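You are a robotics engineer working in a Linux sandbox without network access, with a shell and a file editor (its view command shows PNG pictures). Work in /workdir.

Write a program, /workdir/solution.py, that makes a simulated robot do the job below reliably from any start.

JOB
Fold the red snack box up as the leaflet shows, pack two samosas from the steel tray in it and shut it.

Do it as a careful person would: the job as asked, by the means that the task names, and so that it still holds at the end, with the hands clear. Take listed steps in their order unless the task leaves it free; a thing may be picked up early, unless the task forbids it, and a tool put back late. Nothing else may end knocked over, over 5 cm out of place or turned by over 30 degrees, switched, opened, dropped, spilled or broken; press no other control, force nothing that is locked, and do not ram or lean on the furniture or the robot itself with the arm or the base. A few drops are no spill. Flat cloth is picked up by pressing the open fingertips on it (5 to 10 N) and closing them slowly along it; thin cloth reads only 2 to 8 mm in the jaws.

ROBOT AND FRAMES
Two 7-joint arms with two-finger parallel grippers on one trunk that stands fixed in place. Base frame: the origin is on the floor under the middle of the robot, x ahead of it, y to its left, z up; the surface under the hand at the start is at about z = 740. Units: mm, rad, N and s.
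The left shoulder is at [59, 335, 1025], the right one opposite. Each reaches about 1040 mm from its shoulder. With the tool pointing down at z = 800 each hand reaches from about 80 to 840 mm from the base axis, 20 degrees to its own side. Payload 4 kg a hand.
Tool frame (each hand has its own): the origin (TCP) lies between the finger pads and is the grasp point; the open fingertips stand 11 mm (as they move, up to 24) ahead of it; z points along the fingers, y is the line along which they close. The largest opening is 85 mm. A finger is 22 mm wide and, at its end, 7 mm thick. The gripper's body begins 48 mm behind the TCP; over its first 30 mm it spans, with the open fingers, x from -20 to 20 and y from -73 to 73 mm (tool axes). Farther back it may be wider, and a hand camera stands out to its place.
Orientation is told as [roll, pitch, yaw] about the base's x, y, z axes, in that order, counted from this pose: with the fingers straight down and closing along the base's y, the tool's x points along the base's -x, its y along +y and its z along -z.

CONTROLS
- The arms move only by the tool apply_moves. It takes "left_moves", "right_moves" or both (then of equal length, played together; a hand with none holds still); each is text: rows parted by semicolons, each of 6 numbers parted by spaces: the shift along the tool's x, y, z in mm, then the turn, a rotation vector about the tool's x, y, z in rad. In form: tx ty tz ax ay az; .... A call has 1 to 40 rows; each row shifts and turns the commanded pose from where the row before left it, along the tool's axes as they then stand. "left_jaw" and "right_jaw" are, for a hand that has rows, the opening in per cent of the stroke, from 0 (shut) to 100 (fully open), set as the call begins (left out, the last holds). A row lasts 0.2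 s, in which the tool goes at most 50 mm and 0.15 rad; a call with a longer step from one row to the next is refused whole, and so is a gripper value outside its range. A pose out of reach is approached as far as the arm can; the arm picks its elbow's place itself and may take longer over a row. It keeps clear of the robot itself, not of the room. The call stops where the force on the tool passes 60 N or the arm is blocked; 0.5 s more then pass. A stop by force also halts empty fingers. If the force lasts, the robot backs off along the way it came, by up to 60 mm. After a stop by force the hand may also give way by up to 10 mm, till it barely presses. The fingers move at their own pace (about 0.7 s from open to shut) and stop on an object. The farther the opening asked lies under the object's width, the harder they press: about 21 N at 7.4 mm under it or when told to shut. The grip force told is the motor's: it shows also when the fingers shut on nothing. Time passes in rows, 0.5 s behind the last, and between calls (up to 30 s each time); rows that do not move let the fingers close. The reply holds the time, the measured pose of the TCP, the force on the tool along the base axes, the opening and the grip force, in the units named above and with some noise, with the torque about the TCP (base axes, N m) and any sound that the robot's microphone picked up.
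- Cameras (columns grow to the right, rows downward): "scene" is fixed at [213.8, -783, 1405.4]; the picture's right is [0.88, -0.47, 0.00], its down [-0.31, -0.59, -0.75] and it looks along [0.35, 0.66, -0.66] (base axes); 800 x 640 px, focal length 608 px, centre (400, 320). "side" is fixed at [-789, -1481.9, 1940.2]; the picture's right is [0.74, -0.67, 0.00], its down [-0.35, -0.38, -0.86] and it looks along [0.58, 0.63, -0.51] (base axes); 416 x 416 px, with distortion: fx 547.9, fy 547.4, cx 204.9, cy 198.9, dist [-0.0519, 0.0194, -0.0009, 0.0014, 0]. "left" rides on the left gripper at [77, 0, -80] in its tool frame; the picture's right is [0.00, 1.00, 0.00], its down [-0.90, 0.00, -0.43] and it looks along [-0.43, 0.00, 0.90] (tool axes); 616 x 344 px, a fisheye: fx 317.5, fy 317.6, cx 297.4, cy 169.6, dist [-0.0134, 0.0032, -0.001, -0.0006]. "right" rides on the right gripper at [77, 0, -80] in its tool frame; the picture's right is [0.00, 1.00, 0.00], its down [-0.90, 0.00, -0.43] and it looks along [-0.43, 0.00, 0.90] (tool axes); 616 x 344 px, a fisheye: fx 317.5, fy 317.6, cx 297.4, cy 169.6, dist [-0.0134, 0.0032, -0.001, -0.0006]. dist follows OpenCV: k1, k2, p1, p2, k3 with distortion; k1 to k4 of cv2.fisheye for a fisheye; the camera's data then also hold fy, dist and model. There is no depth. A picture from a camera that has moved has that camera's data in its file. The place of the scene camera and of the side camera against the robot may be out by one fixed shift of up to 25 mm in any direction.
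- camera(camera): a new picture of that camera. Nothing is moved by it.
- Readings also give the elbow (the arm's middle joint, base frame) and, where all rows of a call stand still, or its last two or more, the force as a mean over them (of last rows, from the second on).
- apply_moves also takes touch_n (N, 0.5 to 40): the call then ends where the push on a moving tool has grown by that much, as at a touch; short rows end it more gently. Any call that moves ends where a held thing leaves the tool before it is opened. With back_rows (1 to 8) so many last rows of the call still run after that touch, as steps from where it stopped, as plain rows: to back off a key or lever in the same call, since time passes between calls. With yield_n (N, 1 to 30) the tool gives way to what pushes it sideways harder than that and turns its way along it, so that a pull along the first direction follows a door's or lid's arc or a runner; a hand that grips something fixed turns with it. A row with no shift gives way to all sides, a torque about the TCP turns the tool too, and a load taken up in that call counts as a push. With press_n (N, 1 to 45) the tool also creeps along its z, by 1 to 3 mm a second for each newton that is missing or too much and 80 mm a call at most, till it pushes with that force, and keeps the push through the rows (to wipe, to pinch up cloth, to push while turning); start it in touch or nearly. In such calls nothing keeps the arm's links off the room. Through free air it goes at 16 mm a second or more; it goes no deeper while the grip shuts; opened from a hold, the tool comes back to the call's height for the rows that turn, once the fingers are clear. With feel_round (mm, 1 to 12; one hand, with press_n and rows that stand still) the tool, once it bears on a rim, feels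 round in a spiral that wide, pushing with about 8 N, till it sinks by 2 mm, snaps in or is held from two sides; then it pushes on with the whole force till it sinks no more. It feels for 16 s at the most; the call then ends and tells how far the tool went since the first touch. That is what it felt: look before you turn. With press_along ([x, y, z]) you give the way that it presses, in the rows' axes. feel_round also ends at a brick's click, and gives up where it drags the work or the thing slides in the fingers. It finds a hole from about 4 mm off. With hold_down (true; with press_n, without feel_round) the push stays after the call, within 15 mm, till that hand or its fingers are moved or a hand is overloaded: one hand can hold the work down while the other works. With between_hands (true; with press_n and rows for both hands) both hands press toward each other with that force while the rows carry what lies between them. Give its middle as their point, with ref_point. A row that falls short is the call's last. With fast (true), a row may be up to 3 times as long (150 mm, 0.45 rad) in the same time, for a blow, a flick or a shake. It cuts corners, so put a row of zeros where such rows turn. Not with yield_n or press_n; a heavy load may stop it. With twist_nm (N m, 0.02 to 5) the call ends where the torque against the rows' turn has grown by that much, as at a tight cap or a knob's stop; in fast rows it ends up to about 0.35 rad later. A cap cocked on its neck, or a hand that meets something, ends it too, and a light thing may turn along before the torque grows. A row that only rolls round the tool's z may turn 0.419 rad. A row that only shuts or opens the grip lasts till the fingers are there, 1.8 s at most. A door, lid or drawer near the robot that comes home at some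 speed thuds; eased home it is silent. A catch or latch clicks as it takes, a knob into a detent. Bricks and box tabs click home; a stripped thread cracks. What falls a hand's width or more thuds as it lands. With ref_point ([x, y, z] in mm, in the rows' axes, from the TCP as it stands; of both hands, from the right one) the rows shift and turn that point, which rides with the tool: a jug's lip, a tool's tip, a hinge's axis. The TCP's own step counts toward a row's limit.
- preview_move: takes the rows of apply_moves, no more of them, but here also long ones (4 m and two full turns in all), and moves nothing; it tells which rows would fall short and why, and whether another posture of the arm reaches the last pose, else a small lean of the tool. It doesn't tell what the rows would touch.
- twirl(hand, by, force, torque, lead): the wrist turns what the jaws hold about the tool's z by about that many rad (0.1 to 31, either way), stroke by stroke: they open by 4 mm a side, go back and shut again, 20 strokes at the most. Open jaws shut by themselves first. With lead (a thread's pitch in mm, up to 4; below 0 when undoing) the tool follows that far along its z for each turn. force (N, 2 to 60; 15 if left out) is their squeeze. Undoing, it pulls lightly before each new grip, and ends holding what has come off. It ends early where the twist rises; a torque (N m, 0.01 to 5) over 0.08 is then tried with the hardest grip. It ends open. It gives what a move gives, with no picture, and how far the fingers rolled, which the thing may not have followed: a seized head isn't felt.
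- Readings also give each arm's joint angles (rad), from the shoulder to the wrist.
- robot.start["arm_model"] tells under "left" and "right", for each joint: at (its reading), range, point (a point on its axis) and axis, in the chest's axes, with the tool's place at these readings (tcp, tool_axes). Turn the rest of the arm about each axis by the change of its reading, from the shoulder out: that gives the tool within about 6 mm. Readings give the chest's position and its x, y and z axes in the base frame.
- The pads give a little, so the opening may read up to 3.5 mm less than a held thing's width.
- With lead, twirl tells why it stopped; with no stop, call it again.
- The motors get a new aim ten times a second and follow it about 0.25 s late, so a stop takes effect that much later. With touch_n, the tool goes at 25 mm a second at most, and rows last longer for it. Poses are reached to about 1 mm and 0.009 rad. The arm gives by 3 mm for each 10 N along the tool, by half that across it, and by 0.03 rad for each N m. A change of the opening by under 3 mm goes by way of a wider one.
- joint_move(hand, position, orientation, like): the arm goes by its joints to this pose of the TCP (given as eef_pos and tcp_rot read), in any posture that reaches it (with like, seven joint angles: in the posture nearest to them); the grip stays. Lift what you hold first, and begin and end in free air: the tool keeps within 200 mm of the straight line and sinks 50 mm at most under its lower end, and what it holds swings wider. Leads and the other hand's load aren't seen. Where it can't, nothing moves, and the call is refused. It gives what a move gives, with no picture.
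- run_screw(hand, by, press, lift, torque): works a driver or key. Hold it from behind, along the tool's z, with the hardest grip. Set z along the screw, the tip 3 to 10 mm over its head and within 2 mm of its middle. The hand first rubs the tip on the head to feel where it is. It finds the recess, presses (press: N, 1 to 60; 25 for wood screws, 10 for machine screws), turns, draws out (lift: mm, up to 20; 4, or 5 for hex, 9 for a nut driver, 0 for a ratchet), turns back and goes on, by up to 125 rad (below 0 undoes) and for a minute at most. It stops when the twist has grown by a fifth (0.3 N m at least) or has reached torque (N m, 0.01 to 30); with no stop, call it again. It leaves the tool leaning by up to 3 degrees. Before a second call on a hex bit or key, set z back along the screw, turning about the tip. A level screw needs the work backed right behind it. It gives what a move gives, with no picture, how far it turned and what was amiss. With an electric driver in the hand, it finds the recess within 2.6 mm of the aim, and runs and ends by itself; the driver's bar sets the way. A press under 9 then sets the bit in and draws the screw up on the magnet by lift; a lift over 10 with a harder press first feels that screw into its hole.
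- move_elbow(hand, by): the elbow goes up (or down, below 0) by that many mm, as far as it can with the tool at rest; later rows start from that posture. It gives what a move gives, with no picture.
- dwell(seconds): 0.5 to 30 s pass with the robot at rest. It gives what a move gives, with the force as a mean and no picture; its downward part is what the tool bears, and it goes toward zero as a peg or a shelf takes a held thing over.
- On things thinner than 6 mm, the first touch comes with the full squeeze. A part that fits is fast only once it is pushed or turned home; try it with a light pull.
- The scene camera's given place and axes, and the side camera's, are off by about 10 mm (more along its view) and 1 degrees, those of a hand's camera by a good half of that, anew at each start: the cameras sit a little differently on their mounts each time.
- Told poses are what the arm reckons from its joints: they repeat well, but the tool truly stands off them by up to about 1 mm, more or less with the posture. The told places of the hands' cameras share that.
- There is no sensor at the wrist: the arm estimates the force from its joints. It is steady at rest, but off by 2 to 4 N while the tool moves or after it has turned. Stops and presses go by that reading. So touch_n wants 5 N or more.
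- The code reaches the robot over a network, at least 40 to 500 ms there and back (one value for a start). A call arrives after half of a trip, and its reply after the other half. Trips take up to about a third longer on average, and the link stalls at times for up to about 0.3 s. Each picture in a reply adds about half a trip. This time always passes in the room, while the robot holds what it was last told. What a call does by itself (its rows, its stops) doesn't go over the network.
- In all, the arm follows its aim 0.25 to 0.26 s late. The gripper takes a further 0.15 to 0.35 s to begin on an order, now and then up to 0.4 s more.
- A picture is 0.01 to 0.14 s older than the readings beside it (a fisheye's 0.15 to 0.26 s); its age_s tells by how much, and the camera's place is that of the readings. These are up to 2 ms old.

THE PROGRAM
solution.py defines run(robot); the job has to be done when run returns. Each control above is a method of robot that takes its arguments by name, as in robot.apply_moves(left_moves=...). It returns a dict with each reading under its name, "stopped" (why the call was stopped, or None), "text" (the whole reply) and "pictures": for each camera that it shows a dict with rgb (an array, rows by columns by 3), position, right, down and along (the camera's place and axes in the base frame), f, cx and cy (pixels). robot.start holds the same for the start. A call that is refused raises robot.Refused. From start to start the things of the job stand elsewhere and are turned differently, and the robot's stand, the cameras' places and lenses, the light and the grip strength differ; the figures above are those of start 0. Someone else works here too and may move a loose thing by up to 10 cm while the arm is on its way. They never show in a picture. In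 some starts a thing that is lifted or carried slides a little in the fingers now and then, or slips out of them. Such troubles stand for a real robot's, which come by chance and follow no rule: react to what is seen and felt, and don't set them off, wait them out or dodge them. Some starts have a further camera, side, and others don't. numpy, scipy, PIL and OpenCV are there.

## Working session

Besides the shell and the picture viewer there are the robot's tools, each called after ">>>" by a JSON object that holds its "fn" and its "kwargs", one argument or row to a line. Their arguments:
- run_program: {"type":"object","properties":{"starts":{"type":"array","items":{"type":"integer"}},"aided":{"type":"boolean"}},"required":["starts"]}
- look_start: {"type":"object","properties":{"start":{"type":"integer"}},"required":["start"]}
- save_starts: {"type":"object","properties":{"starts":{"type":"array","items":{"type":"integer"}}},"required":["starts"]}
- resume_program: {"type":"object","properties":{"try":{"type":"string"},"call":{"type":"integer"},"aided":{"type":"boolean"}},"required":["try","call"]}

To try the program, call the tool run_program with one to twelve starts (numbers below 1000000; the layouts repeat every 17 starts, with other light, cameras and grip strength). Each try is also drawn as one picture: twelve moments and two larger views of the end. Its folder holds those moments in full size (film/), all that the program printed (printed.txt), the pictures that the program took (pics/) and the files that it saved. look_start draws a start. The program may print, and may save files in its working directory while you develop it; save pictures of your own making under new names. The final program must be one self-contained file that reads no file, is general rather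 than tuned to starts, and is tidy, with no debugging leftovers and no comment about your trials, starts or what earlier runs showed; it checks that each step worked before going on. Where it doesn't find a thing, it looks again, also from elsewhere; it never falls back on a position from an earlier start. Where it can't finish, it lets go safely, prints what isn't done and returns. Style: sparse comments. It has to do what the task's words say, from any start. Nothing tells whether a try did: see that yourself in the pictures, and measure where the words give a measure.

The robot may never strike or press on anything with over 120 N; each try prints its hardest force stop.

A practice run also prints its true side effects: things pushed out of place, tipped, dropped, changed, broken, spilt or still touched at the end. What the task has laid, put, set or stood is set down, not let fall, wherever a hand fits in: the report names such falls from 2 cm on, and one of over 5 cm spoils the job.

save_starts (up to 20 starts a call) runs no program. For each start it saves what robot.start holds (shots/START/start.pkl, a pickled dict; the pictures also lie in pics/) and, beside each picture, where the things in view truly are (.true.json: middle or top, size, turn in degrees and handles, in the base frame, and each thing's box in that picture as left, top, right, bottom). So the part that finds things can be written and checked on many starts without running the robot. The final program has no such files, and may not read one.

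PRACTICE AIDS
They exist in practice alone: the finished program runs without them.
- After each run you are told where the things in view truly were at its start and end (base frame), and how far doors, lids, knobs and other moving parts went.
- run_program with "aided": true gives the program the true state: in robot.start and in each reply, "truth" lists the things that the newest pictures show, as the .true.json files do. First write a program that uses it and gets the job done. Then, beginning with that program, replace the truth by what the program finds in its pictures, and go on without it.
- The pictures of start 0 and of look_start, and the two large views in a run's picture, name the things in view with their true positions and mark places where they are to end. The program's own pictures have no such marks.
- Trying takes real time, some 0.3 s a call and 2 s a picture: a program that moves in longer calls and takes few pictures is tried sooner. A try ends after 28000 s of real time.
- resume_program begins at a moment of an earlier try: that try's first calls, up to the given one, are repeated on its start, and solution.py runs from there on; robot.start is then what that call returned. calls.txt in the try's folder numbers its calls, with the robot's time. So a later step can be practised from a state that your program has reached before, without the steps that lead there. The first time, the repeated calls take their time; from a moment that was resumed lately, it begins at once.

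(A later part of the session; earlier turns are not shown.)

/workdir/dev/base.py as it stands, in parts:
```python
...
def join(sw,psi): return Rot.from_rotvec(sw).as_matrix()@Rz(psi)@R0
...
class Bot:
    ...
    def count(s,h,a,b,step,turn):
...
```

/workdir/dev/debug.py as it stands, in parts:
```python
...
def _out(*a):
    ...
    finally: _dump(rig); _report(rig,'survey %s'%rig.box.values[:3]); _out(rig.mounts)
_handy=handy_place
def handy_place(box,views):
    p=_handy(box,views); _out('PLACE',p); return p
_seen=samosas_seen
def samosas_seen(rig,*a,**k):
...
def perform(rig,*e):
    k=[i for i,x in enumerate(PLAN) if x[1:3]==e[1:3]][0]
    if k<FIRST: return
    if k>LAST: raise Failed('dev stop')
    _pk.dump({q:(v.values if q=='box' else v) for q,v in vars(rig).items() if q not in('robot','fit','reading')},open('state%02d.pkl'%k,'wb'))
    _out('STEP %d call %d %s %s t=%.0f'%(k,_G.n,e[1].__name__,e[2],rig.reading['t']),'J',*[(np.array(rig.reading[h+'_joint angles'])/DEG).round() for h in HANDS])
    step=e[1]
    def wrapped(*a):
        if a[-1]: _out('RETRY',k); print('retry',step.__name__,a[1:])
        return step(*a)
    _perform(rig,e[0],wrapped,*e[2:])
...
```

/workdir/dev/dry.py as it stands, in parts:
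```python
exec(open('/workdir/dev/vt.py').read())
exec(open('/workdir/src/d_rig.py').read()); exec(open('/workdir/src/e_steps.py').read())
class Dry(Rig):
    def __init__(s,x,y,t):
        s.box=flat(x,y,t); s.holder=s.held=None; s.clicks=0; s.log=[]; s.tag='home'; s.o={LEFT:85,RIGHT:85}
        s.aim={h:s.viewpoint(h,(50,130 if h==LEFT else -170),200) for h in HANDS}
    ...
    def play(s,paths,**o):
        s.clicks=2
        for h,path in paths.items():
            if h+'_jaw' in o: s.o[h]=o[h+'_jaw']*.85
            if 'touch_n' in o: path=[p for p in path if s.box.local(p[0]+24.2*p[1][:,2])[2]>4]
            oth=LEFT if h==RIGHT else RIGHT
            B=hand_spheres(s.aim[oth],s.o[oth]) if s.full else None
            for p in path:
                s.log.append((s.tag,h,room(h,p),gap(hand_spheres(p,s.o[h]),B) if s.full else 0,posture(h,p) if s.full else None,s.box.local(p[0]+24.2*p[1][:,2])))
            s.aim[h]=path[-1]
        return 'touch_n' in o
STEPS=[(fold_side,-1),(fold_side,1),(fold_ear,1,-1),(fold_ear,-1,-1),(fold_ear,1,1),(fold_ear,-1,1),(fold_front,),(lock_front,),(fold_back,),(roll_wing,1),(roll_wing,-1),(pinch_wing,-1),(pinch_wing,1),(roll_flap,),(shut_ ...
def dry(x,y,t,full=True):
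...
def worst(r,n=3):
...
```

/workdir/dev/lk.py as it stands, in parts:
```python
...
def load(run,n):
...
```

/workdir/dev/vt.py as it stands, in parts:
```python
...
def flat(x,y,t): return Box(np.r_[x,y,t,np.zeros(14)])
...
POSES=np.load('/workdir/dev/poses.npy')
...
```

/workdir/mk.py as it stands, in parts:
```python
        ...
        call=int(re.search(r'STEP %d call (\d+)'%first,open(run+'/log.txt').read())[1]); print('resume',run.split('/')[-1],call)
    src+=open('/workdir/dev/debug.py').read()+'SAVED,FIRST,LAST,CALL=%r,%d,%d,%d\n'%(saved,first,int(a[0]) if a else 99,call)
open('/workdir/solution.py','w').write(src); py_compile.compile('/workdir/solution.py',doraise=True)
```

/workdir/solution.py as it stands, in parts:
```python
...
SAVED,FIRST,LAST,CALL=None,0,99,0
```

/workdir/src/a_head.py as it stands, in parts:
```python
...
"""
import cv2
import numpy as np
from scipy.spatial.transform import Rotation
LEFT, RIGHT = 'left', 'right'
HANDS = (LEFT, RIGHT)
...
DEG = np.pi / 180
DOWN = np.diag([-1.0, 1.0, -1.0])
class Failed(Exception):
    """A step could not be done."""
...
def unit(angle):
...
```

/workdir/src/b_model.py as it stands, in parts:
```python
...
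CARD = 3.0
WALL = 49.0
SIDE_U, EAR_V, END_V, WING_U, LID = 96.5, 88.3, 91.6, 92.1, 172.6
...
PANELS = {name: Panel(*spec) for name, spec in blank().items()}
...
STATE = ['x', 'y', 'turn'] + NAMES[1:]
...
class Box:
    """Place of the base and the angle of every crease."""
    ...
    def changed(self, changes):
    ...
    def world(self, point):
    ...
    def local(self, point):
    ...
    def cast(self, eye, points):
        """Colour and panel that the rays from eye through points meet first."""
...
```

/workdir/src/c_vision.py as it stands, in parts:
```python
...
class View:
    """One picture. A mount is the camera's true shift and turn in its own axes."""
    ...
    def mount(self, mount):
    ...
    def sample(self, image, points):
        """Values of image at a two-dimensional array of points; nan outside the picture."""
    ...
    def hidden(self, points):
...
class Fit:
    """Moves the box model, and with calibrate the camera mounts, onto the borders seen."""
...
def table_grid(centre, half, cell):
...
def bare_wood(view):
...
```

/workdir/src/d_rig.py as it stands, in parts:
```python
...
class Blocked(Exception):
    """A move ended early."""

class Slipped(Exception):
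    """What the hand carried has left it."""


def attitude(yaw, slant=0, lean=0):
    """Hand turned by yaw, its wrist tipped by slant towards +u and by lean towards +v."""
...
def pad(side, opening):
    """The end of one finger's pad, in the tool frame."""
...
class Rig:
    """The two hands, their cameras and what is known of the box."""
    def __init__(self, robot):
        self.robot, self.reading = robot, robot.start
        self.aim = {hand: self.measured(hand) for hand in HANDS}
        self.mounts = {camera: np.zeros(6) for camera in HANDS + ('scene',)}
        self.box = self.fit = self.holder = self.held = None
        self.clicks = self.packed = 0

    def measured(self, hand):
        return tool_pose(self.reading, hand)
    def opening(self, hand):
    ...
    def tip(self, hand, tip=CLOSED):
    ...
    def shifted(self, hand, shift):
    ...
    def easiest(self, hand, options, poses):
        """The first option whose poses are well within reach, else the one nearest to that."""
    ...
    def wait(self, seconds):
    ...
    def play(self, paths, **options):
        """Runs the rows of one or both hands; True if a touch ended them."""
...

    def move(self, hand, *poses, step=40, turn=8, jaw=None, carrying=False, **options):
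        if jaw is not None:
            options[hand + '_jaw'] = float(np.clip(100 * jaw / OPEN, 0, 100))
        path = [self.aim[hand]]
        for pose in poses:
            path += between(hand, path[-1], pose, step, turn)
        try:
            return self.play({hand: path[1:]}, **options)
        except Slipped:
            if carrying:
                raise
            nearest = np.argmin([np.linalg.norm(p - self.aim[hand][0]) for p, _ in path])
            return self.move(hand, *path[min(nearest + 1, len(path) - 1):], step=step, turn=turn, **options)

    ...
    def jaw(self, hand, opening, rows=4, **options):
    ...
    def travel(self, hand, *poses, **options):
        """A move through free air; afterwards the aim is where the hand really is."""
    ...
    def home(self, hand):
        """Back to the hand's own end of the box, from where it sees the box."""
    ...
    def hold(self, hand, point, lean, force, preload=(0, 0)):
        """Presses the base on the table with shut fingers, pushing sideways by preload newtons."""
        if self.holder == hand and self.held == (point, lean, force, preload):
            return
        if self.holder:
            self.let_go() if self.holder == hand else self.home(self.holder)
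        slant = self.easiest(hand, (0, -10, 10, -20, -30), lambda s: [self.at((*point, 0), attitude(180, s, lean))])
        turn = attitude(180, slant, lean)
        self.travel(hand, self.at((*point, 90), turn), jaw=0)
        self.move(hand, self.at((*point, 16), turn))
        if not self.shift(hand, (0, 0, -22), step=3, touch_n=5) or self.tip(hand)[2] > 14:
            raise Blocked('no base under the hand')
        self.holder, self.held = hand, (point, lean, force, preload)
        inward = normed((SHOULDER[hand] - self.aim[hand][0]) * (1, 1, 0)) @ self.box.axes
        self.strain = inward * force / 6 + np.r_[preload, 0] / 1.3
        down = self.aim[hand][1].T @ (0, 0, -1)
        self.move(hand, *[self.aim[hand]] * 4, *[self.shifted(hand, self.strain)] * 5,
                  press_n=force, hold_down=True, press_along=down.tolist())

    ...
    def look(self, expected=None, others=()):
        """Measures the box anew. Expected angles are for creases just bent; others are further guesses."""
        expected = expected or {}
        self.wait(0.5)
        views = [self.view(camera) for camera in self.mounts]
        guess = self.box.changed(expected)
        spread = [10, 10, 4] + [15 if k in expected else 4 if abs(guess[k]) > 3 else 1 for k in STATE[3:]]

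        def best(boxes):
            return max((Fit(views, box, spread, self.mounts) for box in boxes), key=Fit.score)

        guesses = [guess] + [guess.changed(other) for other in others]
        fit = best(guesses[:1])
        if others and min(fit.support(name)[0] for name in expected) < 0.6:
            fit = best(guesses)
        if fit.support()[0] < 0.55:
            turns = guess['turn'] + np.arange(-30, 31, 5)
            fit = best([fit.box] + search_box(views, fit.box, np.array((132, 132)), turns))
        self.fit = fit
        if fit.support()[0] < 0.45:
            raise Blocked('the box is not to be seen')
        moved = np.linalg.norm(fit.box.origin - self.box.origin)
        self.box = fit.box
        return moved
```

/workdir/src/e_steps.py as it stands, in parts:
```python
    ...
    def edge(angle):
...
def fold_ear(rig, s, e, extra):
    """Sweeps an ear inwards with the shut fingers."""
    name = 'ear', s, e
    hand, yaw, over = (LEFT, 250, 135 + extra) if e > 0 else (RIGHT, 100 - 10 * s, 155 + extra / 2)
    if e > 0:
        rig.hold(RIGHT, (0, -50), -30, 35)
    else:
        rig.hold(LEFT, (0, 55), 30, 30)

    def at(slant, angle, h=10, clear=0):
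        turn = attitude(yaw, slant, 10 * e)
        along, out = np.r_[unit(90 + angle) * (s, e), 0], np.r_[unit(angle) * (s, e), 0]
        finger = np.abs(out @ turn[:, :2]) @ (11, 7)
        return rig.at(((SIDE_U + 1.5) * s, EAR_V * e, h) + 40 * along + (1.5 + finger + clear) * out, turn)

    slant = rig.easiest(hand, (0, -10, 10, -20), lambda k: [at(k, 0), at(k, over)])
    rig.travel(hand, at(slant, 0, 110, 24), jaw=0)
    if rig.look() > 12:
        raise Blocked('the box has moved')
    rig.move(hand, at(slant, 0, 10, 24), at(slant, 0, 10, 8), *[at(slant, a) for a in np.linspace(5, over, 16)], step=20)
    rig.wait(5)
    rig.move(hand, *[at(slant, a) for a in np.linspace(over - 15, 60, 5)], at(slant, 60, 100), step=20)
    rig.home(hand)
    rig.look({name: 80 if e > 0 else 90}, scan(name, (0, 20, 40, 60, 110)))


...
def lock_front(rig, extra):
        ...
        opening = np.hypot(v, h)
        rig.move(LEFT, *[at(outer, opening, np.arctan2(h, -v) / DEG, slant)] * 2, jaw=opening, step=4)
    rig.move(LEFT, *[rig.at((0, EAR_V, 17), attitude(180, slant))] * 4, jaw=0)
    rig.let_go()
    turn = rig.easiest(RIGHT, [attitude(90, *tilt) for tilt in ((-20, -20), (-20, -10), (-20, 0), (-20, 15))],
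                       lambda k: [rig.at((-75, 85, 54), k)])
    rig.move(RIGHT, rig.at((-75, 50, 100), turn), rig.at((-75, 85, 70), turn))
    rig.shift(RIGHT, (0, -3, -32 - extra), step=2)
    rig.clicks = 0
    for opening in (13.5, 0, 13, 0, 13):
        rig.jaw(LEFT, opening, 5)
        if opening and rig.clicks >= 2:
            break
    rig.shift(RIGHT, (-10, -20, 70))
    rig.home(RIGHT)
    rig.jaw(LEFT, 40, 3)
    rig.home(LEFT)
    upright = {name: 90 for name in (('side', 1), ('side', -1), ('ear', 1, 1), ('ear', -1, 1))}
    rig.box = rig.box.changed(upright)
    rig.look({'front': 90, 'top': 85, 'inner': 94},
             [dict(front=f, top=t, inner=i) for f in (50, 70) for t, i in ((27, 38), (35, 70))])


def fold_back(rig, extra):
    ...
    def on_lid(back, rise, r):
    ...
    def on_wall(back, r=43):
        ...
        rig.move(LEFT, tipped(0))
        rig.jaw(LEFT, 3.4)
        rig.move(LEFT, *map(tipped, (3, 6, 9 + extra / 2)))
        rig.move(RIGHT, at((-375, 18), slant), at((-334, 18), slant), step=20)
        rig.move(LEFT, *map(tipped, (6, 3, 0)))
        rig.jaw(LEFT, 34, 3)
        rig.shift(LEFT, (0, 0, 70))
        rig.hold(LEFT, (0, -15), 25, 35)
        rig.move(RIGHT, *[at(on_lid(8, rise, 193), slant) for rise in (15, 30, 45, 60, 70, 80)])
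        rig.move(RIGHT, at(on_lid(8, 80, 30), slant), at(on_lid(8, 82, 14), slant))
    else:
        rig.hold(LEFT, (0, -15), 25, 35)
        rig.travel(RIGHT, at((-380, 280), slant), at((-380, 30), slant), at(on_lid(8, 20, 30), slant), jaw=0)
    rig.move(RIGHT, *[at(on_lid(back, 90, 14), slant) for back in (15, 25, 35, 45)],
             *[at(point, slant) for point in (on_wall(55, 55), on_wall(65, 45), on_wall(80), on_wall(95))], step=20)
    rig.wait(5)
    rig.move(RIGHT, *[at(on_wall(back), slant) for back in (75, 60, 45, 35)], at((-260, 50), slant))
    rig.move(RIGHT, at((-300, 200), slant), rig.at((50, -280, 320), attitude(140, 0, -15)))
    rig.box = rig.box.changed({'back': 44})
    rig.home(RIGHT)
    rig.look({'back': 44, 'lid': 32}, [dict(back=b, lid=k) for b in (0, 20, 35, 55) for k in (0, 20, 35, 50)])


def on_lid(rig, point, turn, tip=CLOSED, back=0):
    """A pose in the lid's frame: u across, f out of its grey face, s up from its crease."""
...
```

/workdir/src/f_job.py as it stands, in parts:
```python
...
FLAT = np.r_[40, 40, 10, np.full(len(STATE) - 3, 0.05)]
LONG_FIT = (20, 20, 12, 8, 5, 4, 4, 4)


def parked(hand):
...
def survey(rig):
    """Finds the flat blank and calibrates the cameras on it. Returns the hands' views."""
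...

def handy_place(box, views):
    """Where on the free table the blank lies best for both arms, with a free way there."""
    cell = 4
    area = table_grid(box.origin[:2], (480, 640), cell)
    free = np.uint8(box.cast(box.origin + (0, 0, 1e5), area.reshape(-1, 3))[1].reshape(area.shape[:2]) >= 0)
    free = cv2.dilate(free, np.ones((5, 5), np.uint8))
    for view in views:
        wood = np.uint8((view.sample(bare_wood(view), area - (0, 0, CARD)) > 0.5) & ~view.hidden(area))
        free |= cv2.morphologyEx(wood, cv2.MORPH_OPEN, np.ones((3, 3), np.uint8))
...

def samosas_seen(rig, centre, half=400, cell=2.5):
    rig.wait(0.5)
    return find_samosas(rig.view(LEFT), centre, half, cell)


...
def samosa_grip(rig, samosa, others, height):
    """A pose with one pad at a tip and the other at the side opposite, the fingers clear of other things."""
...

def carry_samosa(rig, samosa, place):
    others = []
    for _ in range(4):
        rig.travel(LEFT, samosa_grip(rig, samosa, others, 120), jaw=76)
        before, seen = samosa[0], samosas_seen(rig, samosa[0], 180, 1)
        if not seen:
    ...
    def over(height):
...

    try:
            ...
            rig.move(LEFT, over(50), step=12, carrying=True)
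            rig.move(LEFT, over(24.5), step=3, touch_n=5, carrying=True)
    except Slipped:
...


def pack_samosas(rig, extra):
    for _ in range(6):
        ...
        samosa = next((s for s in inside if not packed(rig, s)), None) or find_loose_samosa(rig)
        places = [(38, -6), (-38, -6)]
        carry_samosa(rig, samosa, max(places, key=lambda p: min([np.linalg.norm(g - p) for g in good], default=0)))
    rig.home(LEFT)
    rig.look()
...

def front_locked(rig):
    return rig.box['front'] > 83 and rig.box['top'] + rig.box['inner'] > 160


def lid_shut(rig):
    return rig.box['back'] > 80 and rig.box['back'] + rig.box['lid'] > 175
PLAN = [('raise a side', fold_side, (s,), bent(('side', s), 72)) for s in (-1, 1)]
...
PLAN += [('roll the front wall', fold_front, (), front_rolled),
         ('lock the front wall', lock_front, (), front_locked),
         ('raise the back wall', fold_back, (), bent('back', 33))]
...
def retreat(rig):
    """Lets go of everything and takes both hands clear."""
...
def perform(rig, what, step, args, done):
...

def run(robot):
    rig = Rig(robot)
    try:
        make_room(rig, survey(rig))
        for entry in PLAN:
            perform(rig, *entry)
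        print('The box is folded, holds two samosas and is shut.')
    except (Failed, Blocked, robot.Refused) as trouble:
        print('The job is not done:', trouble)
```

```bash
cd /workdir && python3 - <<'E'
import re
def sub(f,a,b):
    s=open(f).read(); assert s.count(a)==1,(f,a,s.count(a)); open(f,'w').write(s.replace(a,b))
f='src/f_job.py'; s=open(f).read()
a=s.index('def handy_place'); b=s.index('def samosas_seen')
s=s[:a]+'''def free_table(box, views):
    """A function that tells, for places of the blank, how far it stays from all but bare table."""
    cell = 4
    area = table_grid(box.origin[:2], (480, 640), cell)
    free = np.uint8(box.cast(box.origin + (0, 0, 1e5), area.reshape(-1, 3))[1].reshape(area.shape[:2]) >= 0)
    free = cv2.dilate(free, np.ones((5, 5), np.uint8))
    for view in views:
        wood = np.uint8((view.sample(bare_wood(view), area - (0, 0, CARD)) > 0.5) & ~view.hidden(area))
        free |= cv2.morphologyEx(wood, cv2.MORPH_OPEN, np.ones((3, 3), np.uint8))
    free = cv2.morphologyEx(free, cv2.MORPH_CLOSE, np.ones((2, 2), np.uint8))
    space = cell * cv2.distanceTransform(np.pad(free, 1), cv2.DIST_L2, 5)[1:-1, 1:-1]
    rim = np.vstack([panel.marks[::4, :2] for panel in PANELS.values()])

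    def clearance(places):
        c, s = unit(places[:, 2:])
        x = places[:, :1] + c * rim[:, 0] - s * rim[:, 1] - area[0, 0, 0]
        y = places[:, 1:2] + s * rim[:, 0] + c * rim[:, 1] - area[0, 0, 1]
        return space[np.clip(y / cell + 0.5, 0, space.shape[0] - 1).astype(int),
                     np.clip(x / cell + 0.5, 0, space.shape[1] - 1).astype(int)].min(1)

    return clearance


def pushed(box, pushes):
    """Places of the blank after pushes, each a shift across its length and a turn about its middle."""
    shift, turn = pushes.T
    middle = box.world((0, MIDDLE, 0))[:2, None] + shift * unit(box['turn'] + turn / 2)
    return np.r_[middle - MIDDLE * unit(box['turn'] + turn + 90), [box['turn'] + turn]].T


def best_push(box, clearance):
    """The push over free table that lays the blank best for both arms; zero if it lies well."""
    pushes = np.stack(np.meshgrid(np.arange(-220, 221, 4), np.arange(-44, 45, 2)), -1).reshape(-1, 2)
    places, effort = pushed(box, pushes), np.abs(pushes) @ (1, 4)
    x, _, turn = places.T
    cost = (((x - 435 + 1.8 * turn) / 22) ** 2 + ((turn + 6) / 9) ** 2
            + (np.maximum(40 - clearance(places), 0) / 9) ** 2 + 1.5 * (effort > 0) + effort / 400)
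    least = min(12, clearance(box.values[None, :3])[0] - 4)
    return next(push for push in pushes[np.argsort(cost)]
                if clearance(pushed(box, np.linspace((0, 0), push, 12))).min() >= least)


def push_blank(rig, push):
    """Each hand sets its shut fingers on the table beside the blank and pushes at the edge."""
    edges = {LEFT: (SIDE_U + WALL, 50), RIGHT: (WING_U + 41, -240)}
    sides = {hand: 1 if push[0] < push[1] * DEG * (v - MIDDLE) else -1 for hand, (_, v) in edges.items()}
    rows = int(max(np.abs(push) @ (1, 3) / 8, 6))
    boxes = [Box(np.r_[p, rig.box.values[3:]]) for p in pushed(rig.box, np.linspace((0, 0), push, rows))]

    def at(hand, slant, box, h=-1.5, clear=0):
        s, (u, v) = sides[hand], edges[hand]
        R = box.axes @ attitude(90, -s * slant) @ DOWN
        return box.world(((u + clear) * s, v, h)) - R @ (0, 7 * s, 24.2), R

    slants = {hand: rig.easiest(hand, (8, 15, 25, 35), lambda k: [at(hand, k, boxes[i]) for i in (0, -1)])
              for hand in HANDS}
    for hand in HANDS:
        rig.travel(hand, at(hand, slants[hand], boxes[0], 130, -40), jaw=0)
    if rig.look() > 4:
        return
    for hand, slant in slants.items():
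        rig.move(hand, at(hand, slant, boxes[0], 60, 5), at(hand, slant, boxes[0], 8, 5), at(hand, slant, boxes[0], clear=5))
    rig.play({hand: [at(hand, slant, box) for box in boxes] + [
        at(hand, slant, boxes[-1], *up) for up in ((-1.5, 0), (0, 3), (10, 4), (50, 0), (90, -10))]
        for hand, slant in slants.items()})
    rig.box = boxes[-1]
    for hand in HANDS:
        rig.home(hand)
    rig.look()


def make_room(rig, views):
    clearance = free_table(rig.box, views)
    for _ in range(3):
        push = best_push(rig.box, clearance)
        if not push.any():
            break
        push_blank(rig, push)
    for hand in HANDS:
        rig.home(hand)


'''+s[b:]
s=s.replace("LONG_FIT = (20, 20, 12, 8, 5, 4, 4, 4)\n","LONG_FIT = (20, 20, 12, 8, 5, 4, 4, 4)\nMIDDLE = -80\n")
s=s.replace("over(24.5), step=3, touch_n=5","over(25), step=3, touch_n=8")
s=s.replace('''def front_locked(rig):
    return rig.box['front'] > 83 and rig.box['top'] + rig.box['inner'] > 160


''','').replace("(), front_locked)","(), lambda rig: rig.locked)")
open(f,'w').write(s)

f='src/d_rig.py'
sub(f,"        self.clicks = self.packed = 0\n","        self.clicks = self.packed = 0\n        self.locked = {}\n")
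sub(f,"""        guess = self.box.changed(expected)
        spread = [10, 10, 4] + [15 if k in expected else 4 if abs(guess[k]) > 3 else 1 for k in STATE[3:]]
""","""        guess = self.box.changed({**expected, **self.locked})
        spread = [10, 10, 4] + [0.05 if k in self.locked else 15 if k in expected else 4 if abs(guess[k]) > 3 else 1
                                for k in STATE[3:]]
""")
sub(f,"""        self.move(hand, self.at((*point, 16), turn))
        if not self.shift(hand, (0, 0, -22), step=3, touch_n=5) or self.tip(hand)[2] > 14:
            raise Blocked('no base under the hand')
""","""        if (self.move(hand, self.at((*point, 16), turn), step=5, touch_n=12)
                or not self.shift(hand, (0, 0, -22), step=3, touch_n=5) or self.tip(hand)[2] > 14):
            raise Blocked('no base under the hand')
""")
sub(f,"self.travel(hand, self.at((*point, 90), turn), jaw=0)","self.travel(hand, self.at((*point, 100), turn), self.at((*point, 65), turn), jaw=0)")

f='src/e_steps.py'
sub(f,"    rig.clicks = 0\n","")
sub(f,"""    upright = {name: 90 for name in (('side', 1), ('side', -1), ('ear', 1, 1), ('ear', -1, 1))}
    rig.box = rig.box.changed(upright)
    rig.look({'front': 90, 'top': 85, 'inner': 94},
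             [dict(front=f, top=t, inner=i) for f in (50, 70) for t, i in ((27, 38), (35, 70))])
""","""    locked = {name: 89.5 for name in (('side', 1), ('side', -1), ('ear', 1, 1), ('ear', -1, 1), 'front')}
    locked.update(top=85, inner=95)
    rig.look(locked, [dict(front=f, top=t, inner=i) for f in (50, 70) for t, i in ((27, 38), (35, 70))])
    if rig.box['top'] + rig.box['inner'] > 155 and (rig.clicks >= 2 or extra):
        rig.locked = locked
        rig.box = rig.box.changed(locked)
""")
sub(f,"""        rig.move(RIGHT, *[at(on_lid(8, rise, 193), slant) for rise in (15, 30, 45, 60, 70, 80)])
        rig.move(RIGHT, at(on_lid(8, 80, 30), slant), at(on_lid(8, 82, 14), slant))
    else:
        rig.hold(LEFT, (0, -15), 25, 35)
        rig.travel(RIGHT, at((-380, 280), slant), at((-380, 30), slant), at(on_lid(8, 20, 30), slant), jaw=0)
    rig.move(RIGHT, *[at(on_lid(back, 90, 14), slant) for back in (15, 25, 35, 45)],
             *[at(point, slant) for point in (on_wall(55, 55), on_wall(65, 45), on_wall(80), on_wall(95))], step=20)
""","""        rig.move(RIGHT, *[at(on_lid(8, rise, 193), slant) for rise in (15, 30, 45, 60, 70, 80, 88)])
        rig.wait(3)
        rig.move(RIGHT, *[at(on_lid(8, rise, r), slant) for rise, r in ((60, 170), (35, 130), (15, 90))])
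    else:
        rig.hold(LEFT, (0, -15), 25, 35)
        rig.travel(RIGHT, at((-380, 280), slant), at((-380, 30), slant), jaw=0)
    rig.move(RIGHT, at((-190, 15), slant))
    rig.move(RIGHT, at((-140, 15), slant),
             *[at(on_wall(*place), slant) for place in ((30, 34), (45, 37), (60, 40), (80, 41), (95, 41))], step=10)
""")
f='dev/debug.py'
sub(f,"""_handy=handy_place
def handy_place(box,views):
    p=_handy(box,views); _out('PLACE',p); return p
""","""_handy=best_push
def best_push(box,c):
    p=_handy(box,c); q=pushed(box,p[None]); _out('PLACE',box.values[:3],p,q[0],c(np.r_[box.values[None,:3],q])); return p
""")
E
cat > dev/t1.py <<'E'
exec(open('/workdir/dev/dry.py').read()); exec(open('/workdir/src/f_job.py').read())
D=pickle.load(open('/workdir/runs/055_start9/data.pkl','rb'))
V=[View(d['cam'],d['pic'],d['last']) for d in D if d['tag']=='view']
fit=Fit(V,flat(498,-157.6,17.2),FLAT,Z,True,LONG_FIT); V=[v.mount(fit.mounts[v.camera]) for v in V]
c=free_table(fit.box,V); sp=c.__closure__[[i for i,n in enumerate(c.__code__.co_freevars) if n=='space'][0]].cell_contents
cv2.imwrite('/workdir/pics/s.png',cv2.resize(np.uint8(np.clip(sp*4+60*(sp>0),0,255)).T[::-1,::-1],None,fx=2,fy=2))
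for b in (fit.box,flat(591,-158,22)):
    p=best_push(b,c); q=pushed(b,p[None]); print(p,q,c(np.r_[b.values[None,:3],q]))
E
python3 dev/t1.py
```

```text
[-12 -18] [[ 510.07 -157.38   -0.94]] [ 4. 28.]
[-112  -26] [[ 515.93 -169.89   -4.  ]] [24. 28.]
```

View /workdir/pics/s.png

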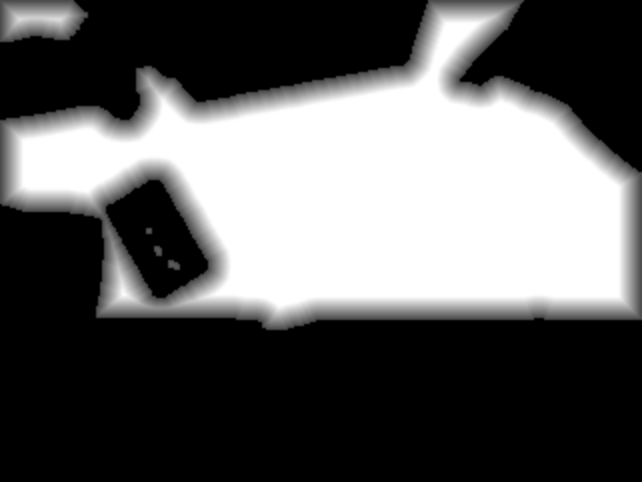

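```bash
cd /workdir && sed -i 's/s.holder=s.held=None;/s.holder=s.held=None; s.locked={};/' dev/dry.py && cat > dev/t2.py <<'E'
exec(open('/workdir/dev/dry.py').read())
for x in (470,495,515,540):
    for t in (-20,-12,-4,4): print(x,t,worst(dry(x,-165,t,False),5))
E
python3 dev/t2.py; python3 - <<'E'
exec(open('/workdir/dev/vt.py').read())
# table near edge in every layout (from scene picture): first wood cell along x at y=-100..-200
for k in range(17):
    S=pickle.load(open('/workdir/shots/%d/start.pkl'%k,'rb')); v=View('scene',S['pictures']['scene'],S)
    A=table_grid((400,-150),(300,250),4)-(0,0,3); ok=(v.sample(v.warmth,A)>0.4)&~v.hidden(A)
    xs=[A[r,np.argmax(ok[r]),0] for r in range(0,len(A),6) if ok[r].any()]
    print(k,POSES[k][:3].round(),'edge',np.percentile(xs,[10,50]))
E
```

```text
0 [ 447. -165.   -8.] edge [308. 308.]
1 [ 423. -137.   35.] edge [200. 200.]
2 [411. -70.  18.] edge [164. 164.]
3 [ 495. -103.  -12.] edge [316. 320.]
4 [457. -39. -13.] edge [288. 288.]
5 [ 408. -256.  -15.] edge [200. 200.]
6 [ 481. -151.  -19.] edge [224. 316.]
7 [432. -73. -28.] edge [160. 164.]
8 [ 480. -325.  -12.] edge [204. 204.]
9 [ 591. -158.   22.] edge [348. 348.]
10 [ 538. -154.  -39.] edge [280. 284.]
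11 [ 384. -157.   15.] edge [144. 144.]
12 [ 404. -208.   -2.] edge [172. 176.]
13 [329. -44.   2.] edge [180. 460.]
14 [411. -46.   2.] edge [216. 220.]
15 [ 436. -215.  -11.] edge [168. 168.]
16 [ 426. -112.   16.] edge [164. 164.]Traceback (most recent call last):
  File "/workdir/dev/t2.py", line 3, in <module>
    for t in (-20,-12,-4,4): print(x,t,worst(dry(x,-165,t,False),5))
                                             ~~~^^^^^^^^^^^^^^^^
  File "<string>", line 26, in dry
  File "<string>", line 21, in fold_side
  File "<string>", line 204, in hold
Blocked: no base under the hand
```

```bash
cd /workdir && sed -i "s/return 'touch_n' in o/return o.get('touch_n')==5/" dev/dry.py && cat >> dev/t2.py <<'E'
for p in ((478,-165,-6),(486,-103,-6),(458,-39,-6),(455,-150,-6)): print(p,worst(dry(*p,False),5))
E
python3 dev/t2.py
```

```text
470 -20 fold_ear++L -18 roll_wing-R -5
470 -12 fold_ear--R -21
470 -4 
470 4 roll_wing+R -27
495 -20 fold_ear--R -14
495 -12 fold_ear++L -10
495 -4 roll_wing+R -20
495 4 roll_wing+R -49
515 -20 
515 -12 fold_ear++L -27 roll_wing+R -5
515 -4 roll_wing+R -37
515 4 roll_wing+R -53 pinch_wing+R -12
540 -20 fold_ear++L -21
540 -12 roll_wing+R -26
540 -4 roll_wing+R -59 fold_ear++L -19 pinch_wing+R -2
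540 4 roll_wing+R -62 pinch_wing+R -33
(478, -165, -6) 
(486, -103, -6) 
(458, -39, -6) 
(455, -150, -6) fold_ear--R -19
```

```bash
cd /workdir && python3 - <<'E'
def sub(f,a,b):
    s=open(f).read(); assert s.count(a)==1,(f,a,s.count(a)); open(f,'w').write(s.replace(a,b))
sub('src/f_job.py',"""    space = cell * cv2""","""    edge = np.argmax(free.mean(0) > 0.25)
    free[:, max(edge - 8, 0):edge + 2] = 1  # the table's near edge needs less room than things do
    space = cell * cv2""")
sub('src/e_steps.py',"lambda k: [at(k, 0), at(k, over)])","lambda k: [at(k, a, h, 24 * (a == 0))\n                                                            for a in (0, 60, over) for h in (10, 110)])")
E
python3 dev/t1.py; cat > dev/t2.py <<'E'
exec(open('/workdir/dev/dry.py').read())
for y in (-40,-165,-250,-325):
  for x,t in ((420,-2),(440,-6),(455,-12),(480,-6),(495,-5),(520,-10)): print(x,y,t,worst(dry(x,y,t,False),5))
E
python3 dev/t2.py
```

```text
[-40 -20] [[ 485.04 -160.71   -2.94]] [16. 32.]
[-140  -26] [[ 488.27 -174.27   -4.  ]] [24. 32.]
420 -40 -2 
440 -40 -6 
455 -40 -12 
480 -40 -6 
495 -40 -5 roll_wing+R -4
520 -40 -10 roll_wing+R -4
420 -165 -2 
440 -165 -6 
455 -165 -12 
480 -165 -6 
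495 -165 -5 roll_wing+R -16
520 -165 -10 roll_wing+R -17
420 -250 -2 fold_side-R -25
440 -250 -6 fold_side-R -5
455 -250 -12 lock_frontR 0
480 -250 -6 roll_wing+R -20
495 -250 -5 roll_wing+R -36
520 -250 -10 roll_wing+R -39 lock_frontL -2
420 -325 -2 fold_side-R -30 lock_frontR -14 roll_wing+R -9 roll_wing+L -9 roll_flapL -8
440 -325 -6 roll_wing+R -14 fold_side-R -13 lock_frontL -5
455 -325 -12 roll_wing+R -8 shut_lidL -5 lock_frontR 0
480 -325 -6 roll_wing+R -46 shut_lidL -10 roll_wing+L -8 roll_flapL -7
495 -325 -5 roll_wing+R -61 pinch_wing+R -12 roll_flapL -5 fold_backL -2 roll_wing+L -1
520 -325 -10 roll_wing+R -53 pinch_wing+R -14 fold_ear++L -12 fold_frontL -4 fold_side-L -1
```

```bash
cd /workdir && python3 - <<'E'
def sub(f,a,b):
    s=open(f).read(); assert s.count(a)==1,(f,a,s.count(a)); open(f,'w').write(s.replace(a,b))
f='src/d_rig.py'
sub(f,'''class Slipped(Exception):
    """What the hand carried has left it."""
''','''class Slipped(Exception):
    """A move ended because something left the fingers."""
''')
sub(f,"jaw=None, carrying=False, **options","jaw=None, **options")
sub(f,"""            if carrying:
                raise
""","")
f='src/f_job.py'; s=open(f).read()
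a=s.index('def carry_samosa'); b=s.index('def pack_samosas')
s=s[:a]+'''def pick_samosa(rig, samosa):
    """Looks from close by till the samosa is seen at rest, and grips it. True if it is held."""
    others = []
    for _ in range(4):
        rig.travel(LEFT, samosa_grip(rig, samosa, others, 120), jaw=76)
        before, seen = samosa[0], samosas_seen(rig, samosa[0], 180, 1)
        if not seen:
            return False
        samosa, *others = sorted(seen, key=lambda s: np.linalg.norm(s[0] - before))
        if np.linalg.norm(samosa[0] - before) < 6:
            rig.travel(LEFT, samosa_grip(rig, samosa, others, 70))
            if rig.move(LEFT, samosa_grip(rig, samosa, others, 26), step=5, touch_n=8):
                return False
            rig.jaw(LEFT, 50, 6)
            rig.shift(LEFT, (0, 0, 30), step=10)
            return rig.opening(LEFT) > 51
    return False


def place_samosa(rig, place):
    """Carries the samosa low over the table, over the front wall, and sets it down."""
    slant = rig.easiest(LEFT, (0, -10, -20), lambda k: [rig.at((*place, 26), attitude(180, k), (0, 0, 0))])

    def over(*point):
        return rig.at(point, attitude(180, slant), (0, 0, 0))

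    u, v, _ = rig.box.local(rig.aim[LEFT][0])
    way = [over(u, 190, 58), over(u, 150, 90)] if v > 190 else [rig.shifted(LEFT, (0, 0, 34))]
    try:
        rig.move(LEFT, *way, over(*place, 90), step=25)
        if rig.opening(LEFT) > 51 and not rig.move(LEFT, over(*place, 45), step=5, touch_n=12):
            rig.move(LEFT, over(*place, 25), step=3, touch_n=8)
    except Blocked:
        rig.shift(LEFT, (0, 0, 25 - rig.box.local(rig.aim[LEFT][0])[2]), step=3, touch_n=8)
    rig.jaw(LEFT, 68)


'''+s[b:]
open(f,'w').write(s)
sub(f,"""        places = [(38, -6), (-38, -6)]
        carry_samosa(rig, samosa, max(places, key=lambda p: min([np.linalg.norm(g - p) for g in good], default=0)))
""","""        if pick_samosa(rig, samosa):
            places = [(38, -6), (-38, -6)]
            place_samosa(rig, max(places, key=lambda p: min([np.linalg.norm(g - p) for g in good], default=0)))
        rig.shift(LEFT, (0, 0, 80), step=20)
""")
s=open(f).read(); a=s.index('def run(robot)')
s=s[:a]+'''def run(robot):
    rig = Rig(robot)
    steps = list(PLAN)
    try:
        make_room(rig, survey(rig))
        while steps:
            perform(rig, *steps[0])
            steps.pop(0)
        print('The box is folded, holds two samosas and is shut.')
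    except (Failed, Blocked, robot.Refused) as trouble:
        if rig.box is not None:
            with suppress(Blocked, robot.Refused):
                retreat(rig)
        print('Stopped: %s. Not done: %s.' % (trouble, ', '.join(step[0] for step in steps)))
'''
open(f,'w').write(s)
sub('src/a_head.py',"import cv2\n","from contextlib import suppress\n\nimport cv2\n")
sub('dev/debug.py',"    if k>LAST: raise Failed('dev stop')\n","    if k>LAST: return\n")
E
cat > dev/t3.py <<'E'
exec(open('/workdir/dev/dry.py').read()); exec(open('/workdir/src/f_job.py').read())
for k,p in enumerate(POSES):
    r=Dry(*p[:3]); r.full=True; push=best_push(r.box,lambda q:np.full(len(q),50.))
    r.aim={h:parked(h) for h in HANDS}
    if push.any(): r.tag='push'; push_blank(r,push)
    print(k,p[:3].round(),push,r.box.values[:3].round(),worst(r),'gap %d'%min([l[3] for l in r.log],default=0))
E
python3 dev/t3.py && ./mk.py
```

```text
0 [ 447. -165.   -8.] [0 0] [ 447. -165.   -8.]  gap 0
1 [ 423. -137.   35.] [-32 -40] [ 445. -132.   -5.]  gap 138
2 [411. -70.  18.] [  0 -24] [444. -66.  -6.]  gap 175
3 [ 495. -103.  -12.] [-40   6] [447. -96.  -6.]  gap 108
4 [457. -39. -13.] [0 0] [457. -39. -13.]  gap 0
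5 [ 408. -256.  -15.] [52  8] [ 448. -264.   -7.]  gap 92
6 [ 481. -151.  -19.] [-16  12] [ 449. -143.   -7.]  gap 163
7 [432. -73. -28.] [44 22] [445. -77.  -6.]  gap 144
8 [ 480. -325.  -12.] [0 0] [ 480. -325.  -12.]  gap 0
9 [ 591. -158.   22.] [-184  -28] [ 447. -177.   -6.]  gap 106
10 [ 538. -154.  -39.] [-52  32] [ 449. -117.   -7.]  gap 151
11 [ 384. -157.   15.] [ 32 -22] [ 446. -152.   -7.]  gap 169
12 [ 404. -208.   -2.] [36 -4] [ 445. -210.   -6.]  gap 108
13 [329. -44.   2.] [104  -8] [445. -48.  -6.]  gap 113
14 [411. -46.   2.] [0 0] [411. -46.   2.]  gap 0
15 [ 436. -215.  -11.] [0 0] [ 436. -215.  -11.]  gap 0
16 [ 426. -112.   16.] [ -8 -22] [ 448. -110.   -6.]  gap 170
```

>>> {"fn": "run_program", "kwargs": {
  "starts": [9,1,13],
  "aided": true
}}

```text
start 9: the program ran to its end; ended at 532 s after 279 calls; force stops 2, the hardest at 60 N; side effects: none; picture: runs/057_start9/film.png
truly, at the start (base frame, mm): red snack box middle [591.0, -158.0, 741.0], turned -158.0 degrees; samosa middle [465.0, 135.0, 753.0], turned -68.0 degrees; red snack box inside top [592.0, -160.0, 743.0], turned -158.0 degrees; samosa middle [537.0, 176.0, 753.0], turned 132.0 degrees; red snack box right side middle [479.0, -203.0, 741.0], turned to 0.0 degrees (shut 90.0, open 0.0); red snack box right back ear middle [521.0, -310.0, 741.0], turned to 0.0 degrees (shut 90.0, open 0.0); red snack box right front ear middle [435.0, -94.0, 741.0], turned to -0.0 degrees (shut 90.0, open 0.0); red snack box back wall middle [634.0, -266.0, 741.0], turned to -0.0 degrees (shut 90.0, open 0.0); red snack box front wall middle [548.0, -50.0, 741.0], turned to -0.0 degrees (shut 90.0, open 0.0); steel tray middle [499.0, 156.0, 745.0],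 turned 120.0 degrees; red snack box wall top middle [538.0, -24.0, 741.0], turned to -0.0 degrees (shut 90.0, open 0.0); red snack box right lid wing middle [573.0, -413.0, 741.0], turned to 0.0 degrees (shut 90.0, open 0.0); red snack box inner wall middle [528.0, 1.0, 741.0], turned to 0.0 degrees (shut 90.0, open 0.0); red snack box lid middle [675.0, -370.0, 741.0], turned to 0.0 degrees (shut 90.0, open 0.0); red snack box left side middle [704.0, -114.0, 741.0], turned to 0.0 degrees (shut 90.0, open 0.0); red snack box left back ear middle [746.0, -221.0, 741.0], turned to 0.0 degrees (shut 90.0, open 0.0)
truly, at the end (base frame, mm): red snack box middle [506.0, -126.0, 741.0], turned -180.0 degrees; samosa middle [465.0, 135.0, 753.0], turned -68.0 degrees; red snack box inside top [506.0, -128.0, 743.0], turned -180.0 degrees; samosa middle [537.0, 176.0, 753.0], turned 132.0 degrees; red snack box lid flap middle [506.0, -411.0, 875.0], turned to 1.4 degrees (shut 90.0, open 0.0); red snack box lid middle [506.0, -331.0, 804.0], turned to 35.1 degrees (shut 90.0, open 0.0); red snack box left lid wing middle [617.0, -333.0, 807.0], turned to 0.0 degrees (shut 90.0, open 0.0); red snack box wall top middle [506.0, -37.0, 791.0], turned to 86.5 degrees (shut 90.0, open 0.0); red snack box left front ear middle [574.0, -37.0, 766.0], turned to 89.6 degrees (shut 90.0, open 0.0); red snack box inner wall middle [506.0, -41.0, 767.0], turned to 92.7 degrees (shut 90.0, open 0.0); red snack box front wall middle [506.0, -34.0, 766.0], turned to 89.4 degrees (shut 90.0, open 0.0); red snack box right lid wing middle [395.0, -334.0, 807.0], turned to 0.0 degrees (shut 90.0, open 0.0); red snack box left side middle [603.0, -126.0, 766.0], turned to 89.2 degrees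 (shut 90.0, open 0.0); red snack box right front ear middle [438.0, -38.0, 766.0], turned to 89.6 degrees (shut 90.0, open 0.0); red snack box left back ear middle [575.0, -215.0, 766.0], turned to 87.9 degrees (shut 90.0, open 0.0); red snack box back wall middle [506.0, -242.0, 744.0], turned to 6.5 degrees (shut 90.0, open 0.0)
truly, parts that move: red snack box right side turns from 90 (shut) to 0 (open) degrees: 0 at the start, 0 to 144.1 on the way, 89.2 at the end; red snack box right back ear turns from 90 (shut) to 0 (open) degrees: 0 at the start, -22.1 to 154.4 on the way, 89.5 at the end; red snack box right front ear turns from 90 (shut) to 0 (open) degrees: -0 at the start, -22.1 to 136.2 on the way, 89.6 at the end; red snack box back wall turns from 90 (shut) to 0 (open) degrees: -0 at the start, -2.1 to 30.4 on the way, 6.5 at the end; red snack box front wall turns from 90 (shut) to 0 (open) degrees: -0 at the start, -0.1 to 91 on the way, 89.4 at the end; red snack box wall top turns from 90 (shut) to 0 (open) degrees: -0 at the start, -0 to 89.8 on the way, 86.5 at the end; red snack box right lid wing turns from 90 (shut) to 0 (open) degrees: 0 at the start, 0 to 0 on the way, 0 at the end; red snack box inner wall turns from 90 (shut) to 0 (open) degrees: 0 at the start, 0 to 122.3 on the way, 92.7 at the end
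retry fold_side (-1, 3)
retreat at 80
retry fold_side (-1, 6)
retreat at 264
retreat at 273
Stopped: the box is not to be seen. Not done: raise the back wall, bend a wing, bend a wing, crease a wing, crease a wing, bend the flap, pack two samosas, shut the lid.

start 1: the program ran to its end; ended at 681 s after 294 calls; force stops 3, the hardest at 60 N; side effects: none; picture: runs/057_start1/film.png
truly, at the start (base frame, mm): red snack box middle [423.0, -137.0, 741.0], turned -145.0 degrees; samosa middle [388.0, 223.0, 753.0], turned -77.0 degrees; red snack box inside top [424.0, -139.0, 743.0], turned -145.0 degrees; samosa middle [470.0, 224.0, 753.0], turned 83.0 degrees; steel tray middle [430.0, 222.0, 745.0], turned -89.0 degrees; red snack box back wall middle [489.0, -233.0, 741.0], turned to -0.0 degrees (shut 90.0, open 0.0); red snack box left side middle [523.0, -68.0, 741.0], turned to 0.0 degrees (shut 90.0, open 0.0); red snack box left front ear middle [456.0, 28.0, 741.0], turned to -0.0 degrees (shut 90.0, open 0.0); red snack box right side middle [324.0, -206.0, 741.0], turned to 0.0 degrees (shut 90.0, open 0.0); red snack box front wall middle [357.0, -42.0, 741.0], turned to -0.0 degrees (shut 90.0, open 0.0); red snack box left back ear middle [589.0, -164.0, 741.0], turned to 0.0 degrees (shut 90.0, open 0.0); red snack box right back ear middle [390.0, -301.0, 741.0], turned to 0.0 degrees (shut 90.0, open 0.0); red snack box wall top middle [341.0, -19.0, 741.0], turned to -0.0 degrees (shut 90.0, open 0.0); red baby t-shirt middle [723.0, 317.0, 760.0], its own corners (two of the hem, then the upper outer ends) [[679.0, 338.0, 741.0], [711.0, 335.0, 742.0], [661.0, 348.0, 743.0], [754.0, 263.0, 741.0]], the middle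 of its top edge [730.0, 386.0, 742.0], 28% lying open; red snack box right front ear middle [257.0, -110.0, 741.0], turned to -0.0 degrees (shut 90.0, open 0.0); red snack box inner wall middle [326.0, 4.0, 741.0], turned to 0.0 degrees (shut 90.0, open 0.0)
truly, at the end (base frame, mm): red snack box middle [449.0, -26.0, 741.0], turned 179.0 degrees; samosa middle [388.0, 223.0, 753.0], turned -77.0 degrees; red snack box inside top [449.0, -27.0, 743.0], turned 179.0 degrees; samosa middle [470.0, 224.0, 753.0], turned 83.0 degrees; red snack box lid flap middle [446.0, -302.0, 884.0], turned to 0.8 degrees (shut 90.0, open 0.0); red snack box lid middle [447.0, -227.0, 809.0], turned to 38.4 degrees (shut 90.0, open 0.0); red snack box left lid wing middle [558.0, -231.0, 811.0], turned to 0.0 degrees (shut 90.0, open 0.0); red snack box wall top middle [450.0, 63.0, 790.0], turned to 91.2 degrees (shut 90.0, open 0.0); red snack box left front ear middle [518.0, 62.0, 766.0], turned to 89.6 degrees (shut 90.0, open 0.0); red snack box front wall middle [451.0, 66.0, 766.0], turned to 89.4 degrees (shut 90.0, open 0.0); red snack box inner wall middle [450.0, 59.0, 766.0], turned to 87.9 degrees (shut 90.0, open 0.0); red snack box left back ear middle [518.0, -115.0, 766.0], turned to 89.2 degrees (shut 90.0, open 0.0); red snack box right lid wing middle [336.0, -228.0, 811.0], turned to 0.0 degrees (shut 90.0, open 0.0); red snack box back wall middle [448.0, -142.0, 744.0], turned to 6.7 degrees (shut 90.0, open 0.0); red snack box left side middle [546.0, -27.0, 766.0], turned to 89.6 degrees (shut 90.0, open 0.0); red snack box right front ear middle [383.0, 64.0, 766.0], turned to 89.6 degrees (shut 90.0, open 0.0)
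truly, parts that move: red snack box back wall turns from 90 (shut) to 0 (open) degrees: -0 at the start, -2.2 to 35.7 on the way, 6.7 at the end; red snack box left side turns from 90 (shut) to 0 (open) degrees: 0 at the start, 0 to 139.5 on the way, 89.6 at the end; red snack box left front ear turns from 90 (shut) to 0 (open) degrees: -0 at the start, -10.3 to 137.2 on the way, 89.6 at the end; red snack box right side turns from 90 (shut) to 0 (open) degrees: 0 at the start, -0.1 to 140.7 on the way, 89.6 at the end; red snack box front wall turns from 90 (shut) to 0 (open) degrees: -0 at the start, -0.1 to 90.8 on the way, 89.4 at the end; red snack box left back ear turns from 90 (shut) to 0 (open) degrees: 0 at the start, -10.3 to 154.9 on the way, 89.2 at the end; red snack box right back ear turns from 90 (shut) to 0 (open) degrees: 0 at the start, -12.8 to 155.7 on the way, 90.1 at the end; red snack box wall top turns from 90 (shut) to 0 (open) degrees: -0 at the start, -0 to 93.6 on the way, 91.2 at the end
retry fold_ear (-1, 1, 3)
retry fold_ear (-1, 1, 6)
retreat at 243
retry fold_back (3,)
retreat at 254
retry fold_back (6,)
retreat at 280
retreat at 288
Stopped: could not raise the back wall. Not done: raise the back wall, bend a wing, bend a wing, crease a wing, crease a wing, bend the flap, pack two samosas, shut the lid.

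start 13: the program ran to its end; ended at 569 s after 291 calls; force stops 3, the hardest at 60 N; side effects: none; picture: runs/057_start13/film.png
truly, at the start (base frame, mm): red snack box middle [329.0, -44.0, 741.0], turned -178.0 degrees; samosa middle [449.0, 274.0, 753.0], turned 26.0 degrees; red snack box inside top [329.0, -46.0, 743.0], turned -178.0 degrees; samosa middle [429.0, 354.0, 753.0], turned -174.0 degrees; red snack box left back ear middle [455.0, -155.0, 741.0], turned to 0.0 degrees (shut 90.0, open 0.0); red snack box left side middle [451.0, -39.0, 741.0], turned to 0.0 degrees (shut 90.0, open 0.0); leaflet middle [698.0, 58.0, 873.0], turned -94.0 degrees; red snack box left lid wing middle [449.0, -270.0, 741.0], turned to 0.0 degrees (shut 90.0, open 0.0); steel tray middle [440.0, 316.0, 745.0], turned 14.0 degrees; red snack box left front ear middle [446.0, 78.0, 741.0], turned to -0.0 degrees (shut 90.0, open 0.0); red snack box back wall middle [334.0, -160.0, 741.0], turned to -0.0 degrees (shut 90.0, open 0.0); red snack box lid middle [338.0, -271.0, 741.0], turned to 0.0 degrees (shut 90.0, open 0.0); red snack box front wall middle [325.0, 72.0, 741.0], turned to -0.0 degrees (shut 90.0, open 0.0); red snack box wall top middle [324.0, 100.0, 741.0], turned to -0.0 degrees (shut 90.0, open 0.0); red snack box inner wall middle [323.0, 128.0, 741.0], turned to 0.0 degrees (shut 90.0, open 0.0); red baby t-shirt middle [673.0, 417.0, 760.0], its own corners (two of the hem, then the upper outer ends) [[629.0, 438.0, 741.0], [661.0, 434.0, 742.0], [611.0, 447.0, 743.0], [704.0, 363.0, 741.0]], the middle of its top edge [681.0, 486.0, 742.0], 28% lying open
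truly, at the end (base frame, mm): red snack box middle [411.0, 68.0, 741.0], turned -174.0 degrees; samosa middle [449.0, 274.0, 753.0], turned 26.0 degrees; red snack box inside top [411.0, 67.0, 743.0], turned -174.0 degrees; samosa middle [429.0, 354.0, 753.0], turned -174.0 degrees; red snack box lid flap middle [440.0, -216.0, 874.0], turned to 11.9 degrees (shut 90.0, open 0.0); red snack box lid middle [432.0, -137.0, 802.0], turned to 34.2 degrees (shut 90.0, open 0.0); red snack box left lid wing middle [543.0, -129.0, 804.0], turned to 0.0 degrees (shut 90.0, open 0.0); red snack box wall top middle [402.0, 156.0, 791.0], turned to 77.8 degrees (shut 90.0, open 0.0); red snack box left front ear middle [470.0, 163.0, 767.0], turned to 89.6 degrees (shut 90.0, open 0.0); red snack box inner wall middle [403.0, 153.0, 768.0], turned to 101.2 degrees (shut 90.0, open 0.0); red snack box front wall middle [402.0, 160.0, 766.0], turned to 89.6 degrees (shut 90.0, open 0.0); red snack box left back ear middle [489.0, -14.0, 767.0], turned to 87.3 degrees (shut 90.0, open 0.0); red snack box right lid wing middle [322.0, -151.0, 804.0], turned to 0.1 degrees (shut 90.0, open 0.0); red snack box back wall middle [423.0, -47.0, 744.0], turned to 5.9 degrees (shut 90.0, open 0.0); red snack box left side middle [508.0, 78.0, 766.0], turned to 88.9 degrees (shut 90.0, open 0.0); red snack box right front ear middle [335.0, 149.0, 767.0], turned to 89.6 degrees (shut 90.0, open 0.0)
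truly, parts that move: red snack box left back ear turns from 90 (shut) to 0 (open) degrees: 0 at the start, -7.4 to 153.1 on the way, 87.3 at the end; red snack box left side turns from 90 (shut) to 0 (open) degrees: 0 at the start, 0 to 138.1 on the way, 88.9 at the end; red snack box left lid wing turns from 90 (shut) to 0 (open) degrees: 0 at the start, 0 to 0 on the way, 0 at the end; red snack box left front ear turns from 90 (shut) to 0 (open) degrees: -0 at the start, -7.4 to 136.6 on the way, 89.6 at the end; red snack box back wall turns from 90 (shut) to 0 (open) degrees: -0 at the start, -2.2 to 34.1 on the way, 5.9 at the end; red snack box lid turns from 90 (shut) to 0 (open) degrees: 0 at the start, -1.1 to 75.9 on the way, 34.2 at the end; red snack box front wall turns from 90 (shut) to 0 (open) degrees: -0 at the start, -0.1 to 91.3 on the way, 89.6 at the end; red snack box wall top turns from 90 (shut) to 0 (open) degrees: -0 at the start, -0 to 84.9 on the way, 77.8 at the end
retreat at 224
retry fold_back (3,)
retreat at 250
retry fold_back (6,)
retreat at 276
retreat at 285
Stopped: could not raise the back wall. Not done: raise the back wall, bend a wing, bend a wing, crease a wing, crease a wing, bend the flap, pack two samosas, shut the lid.
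```

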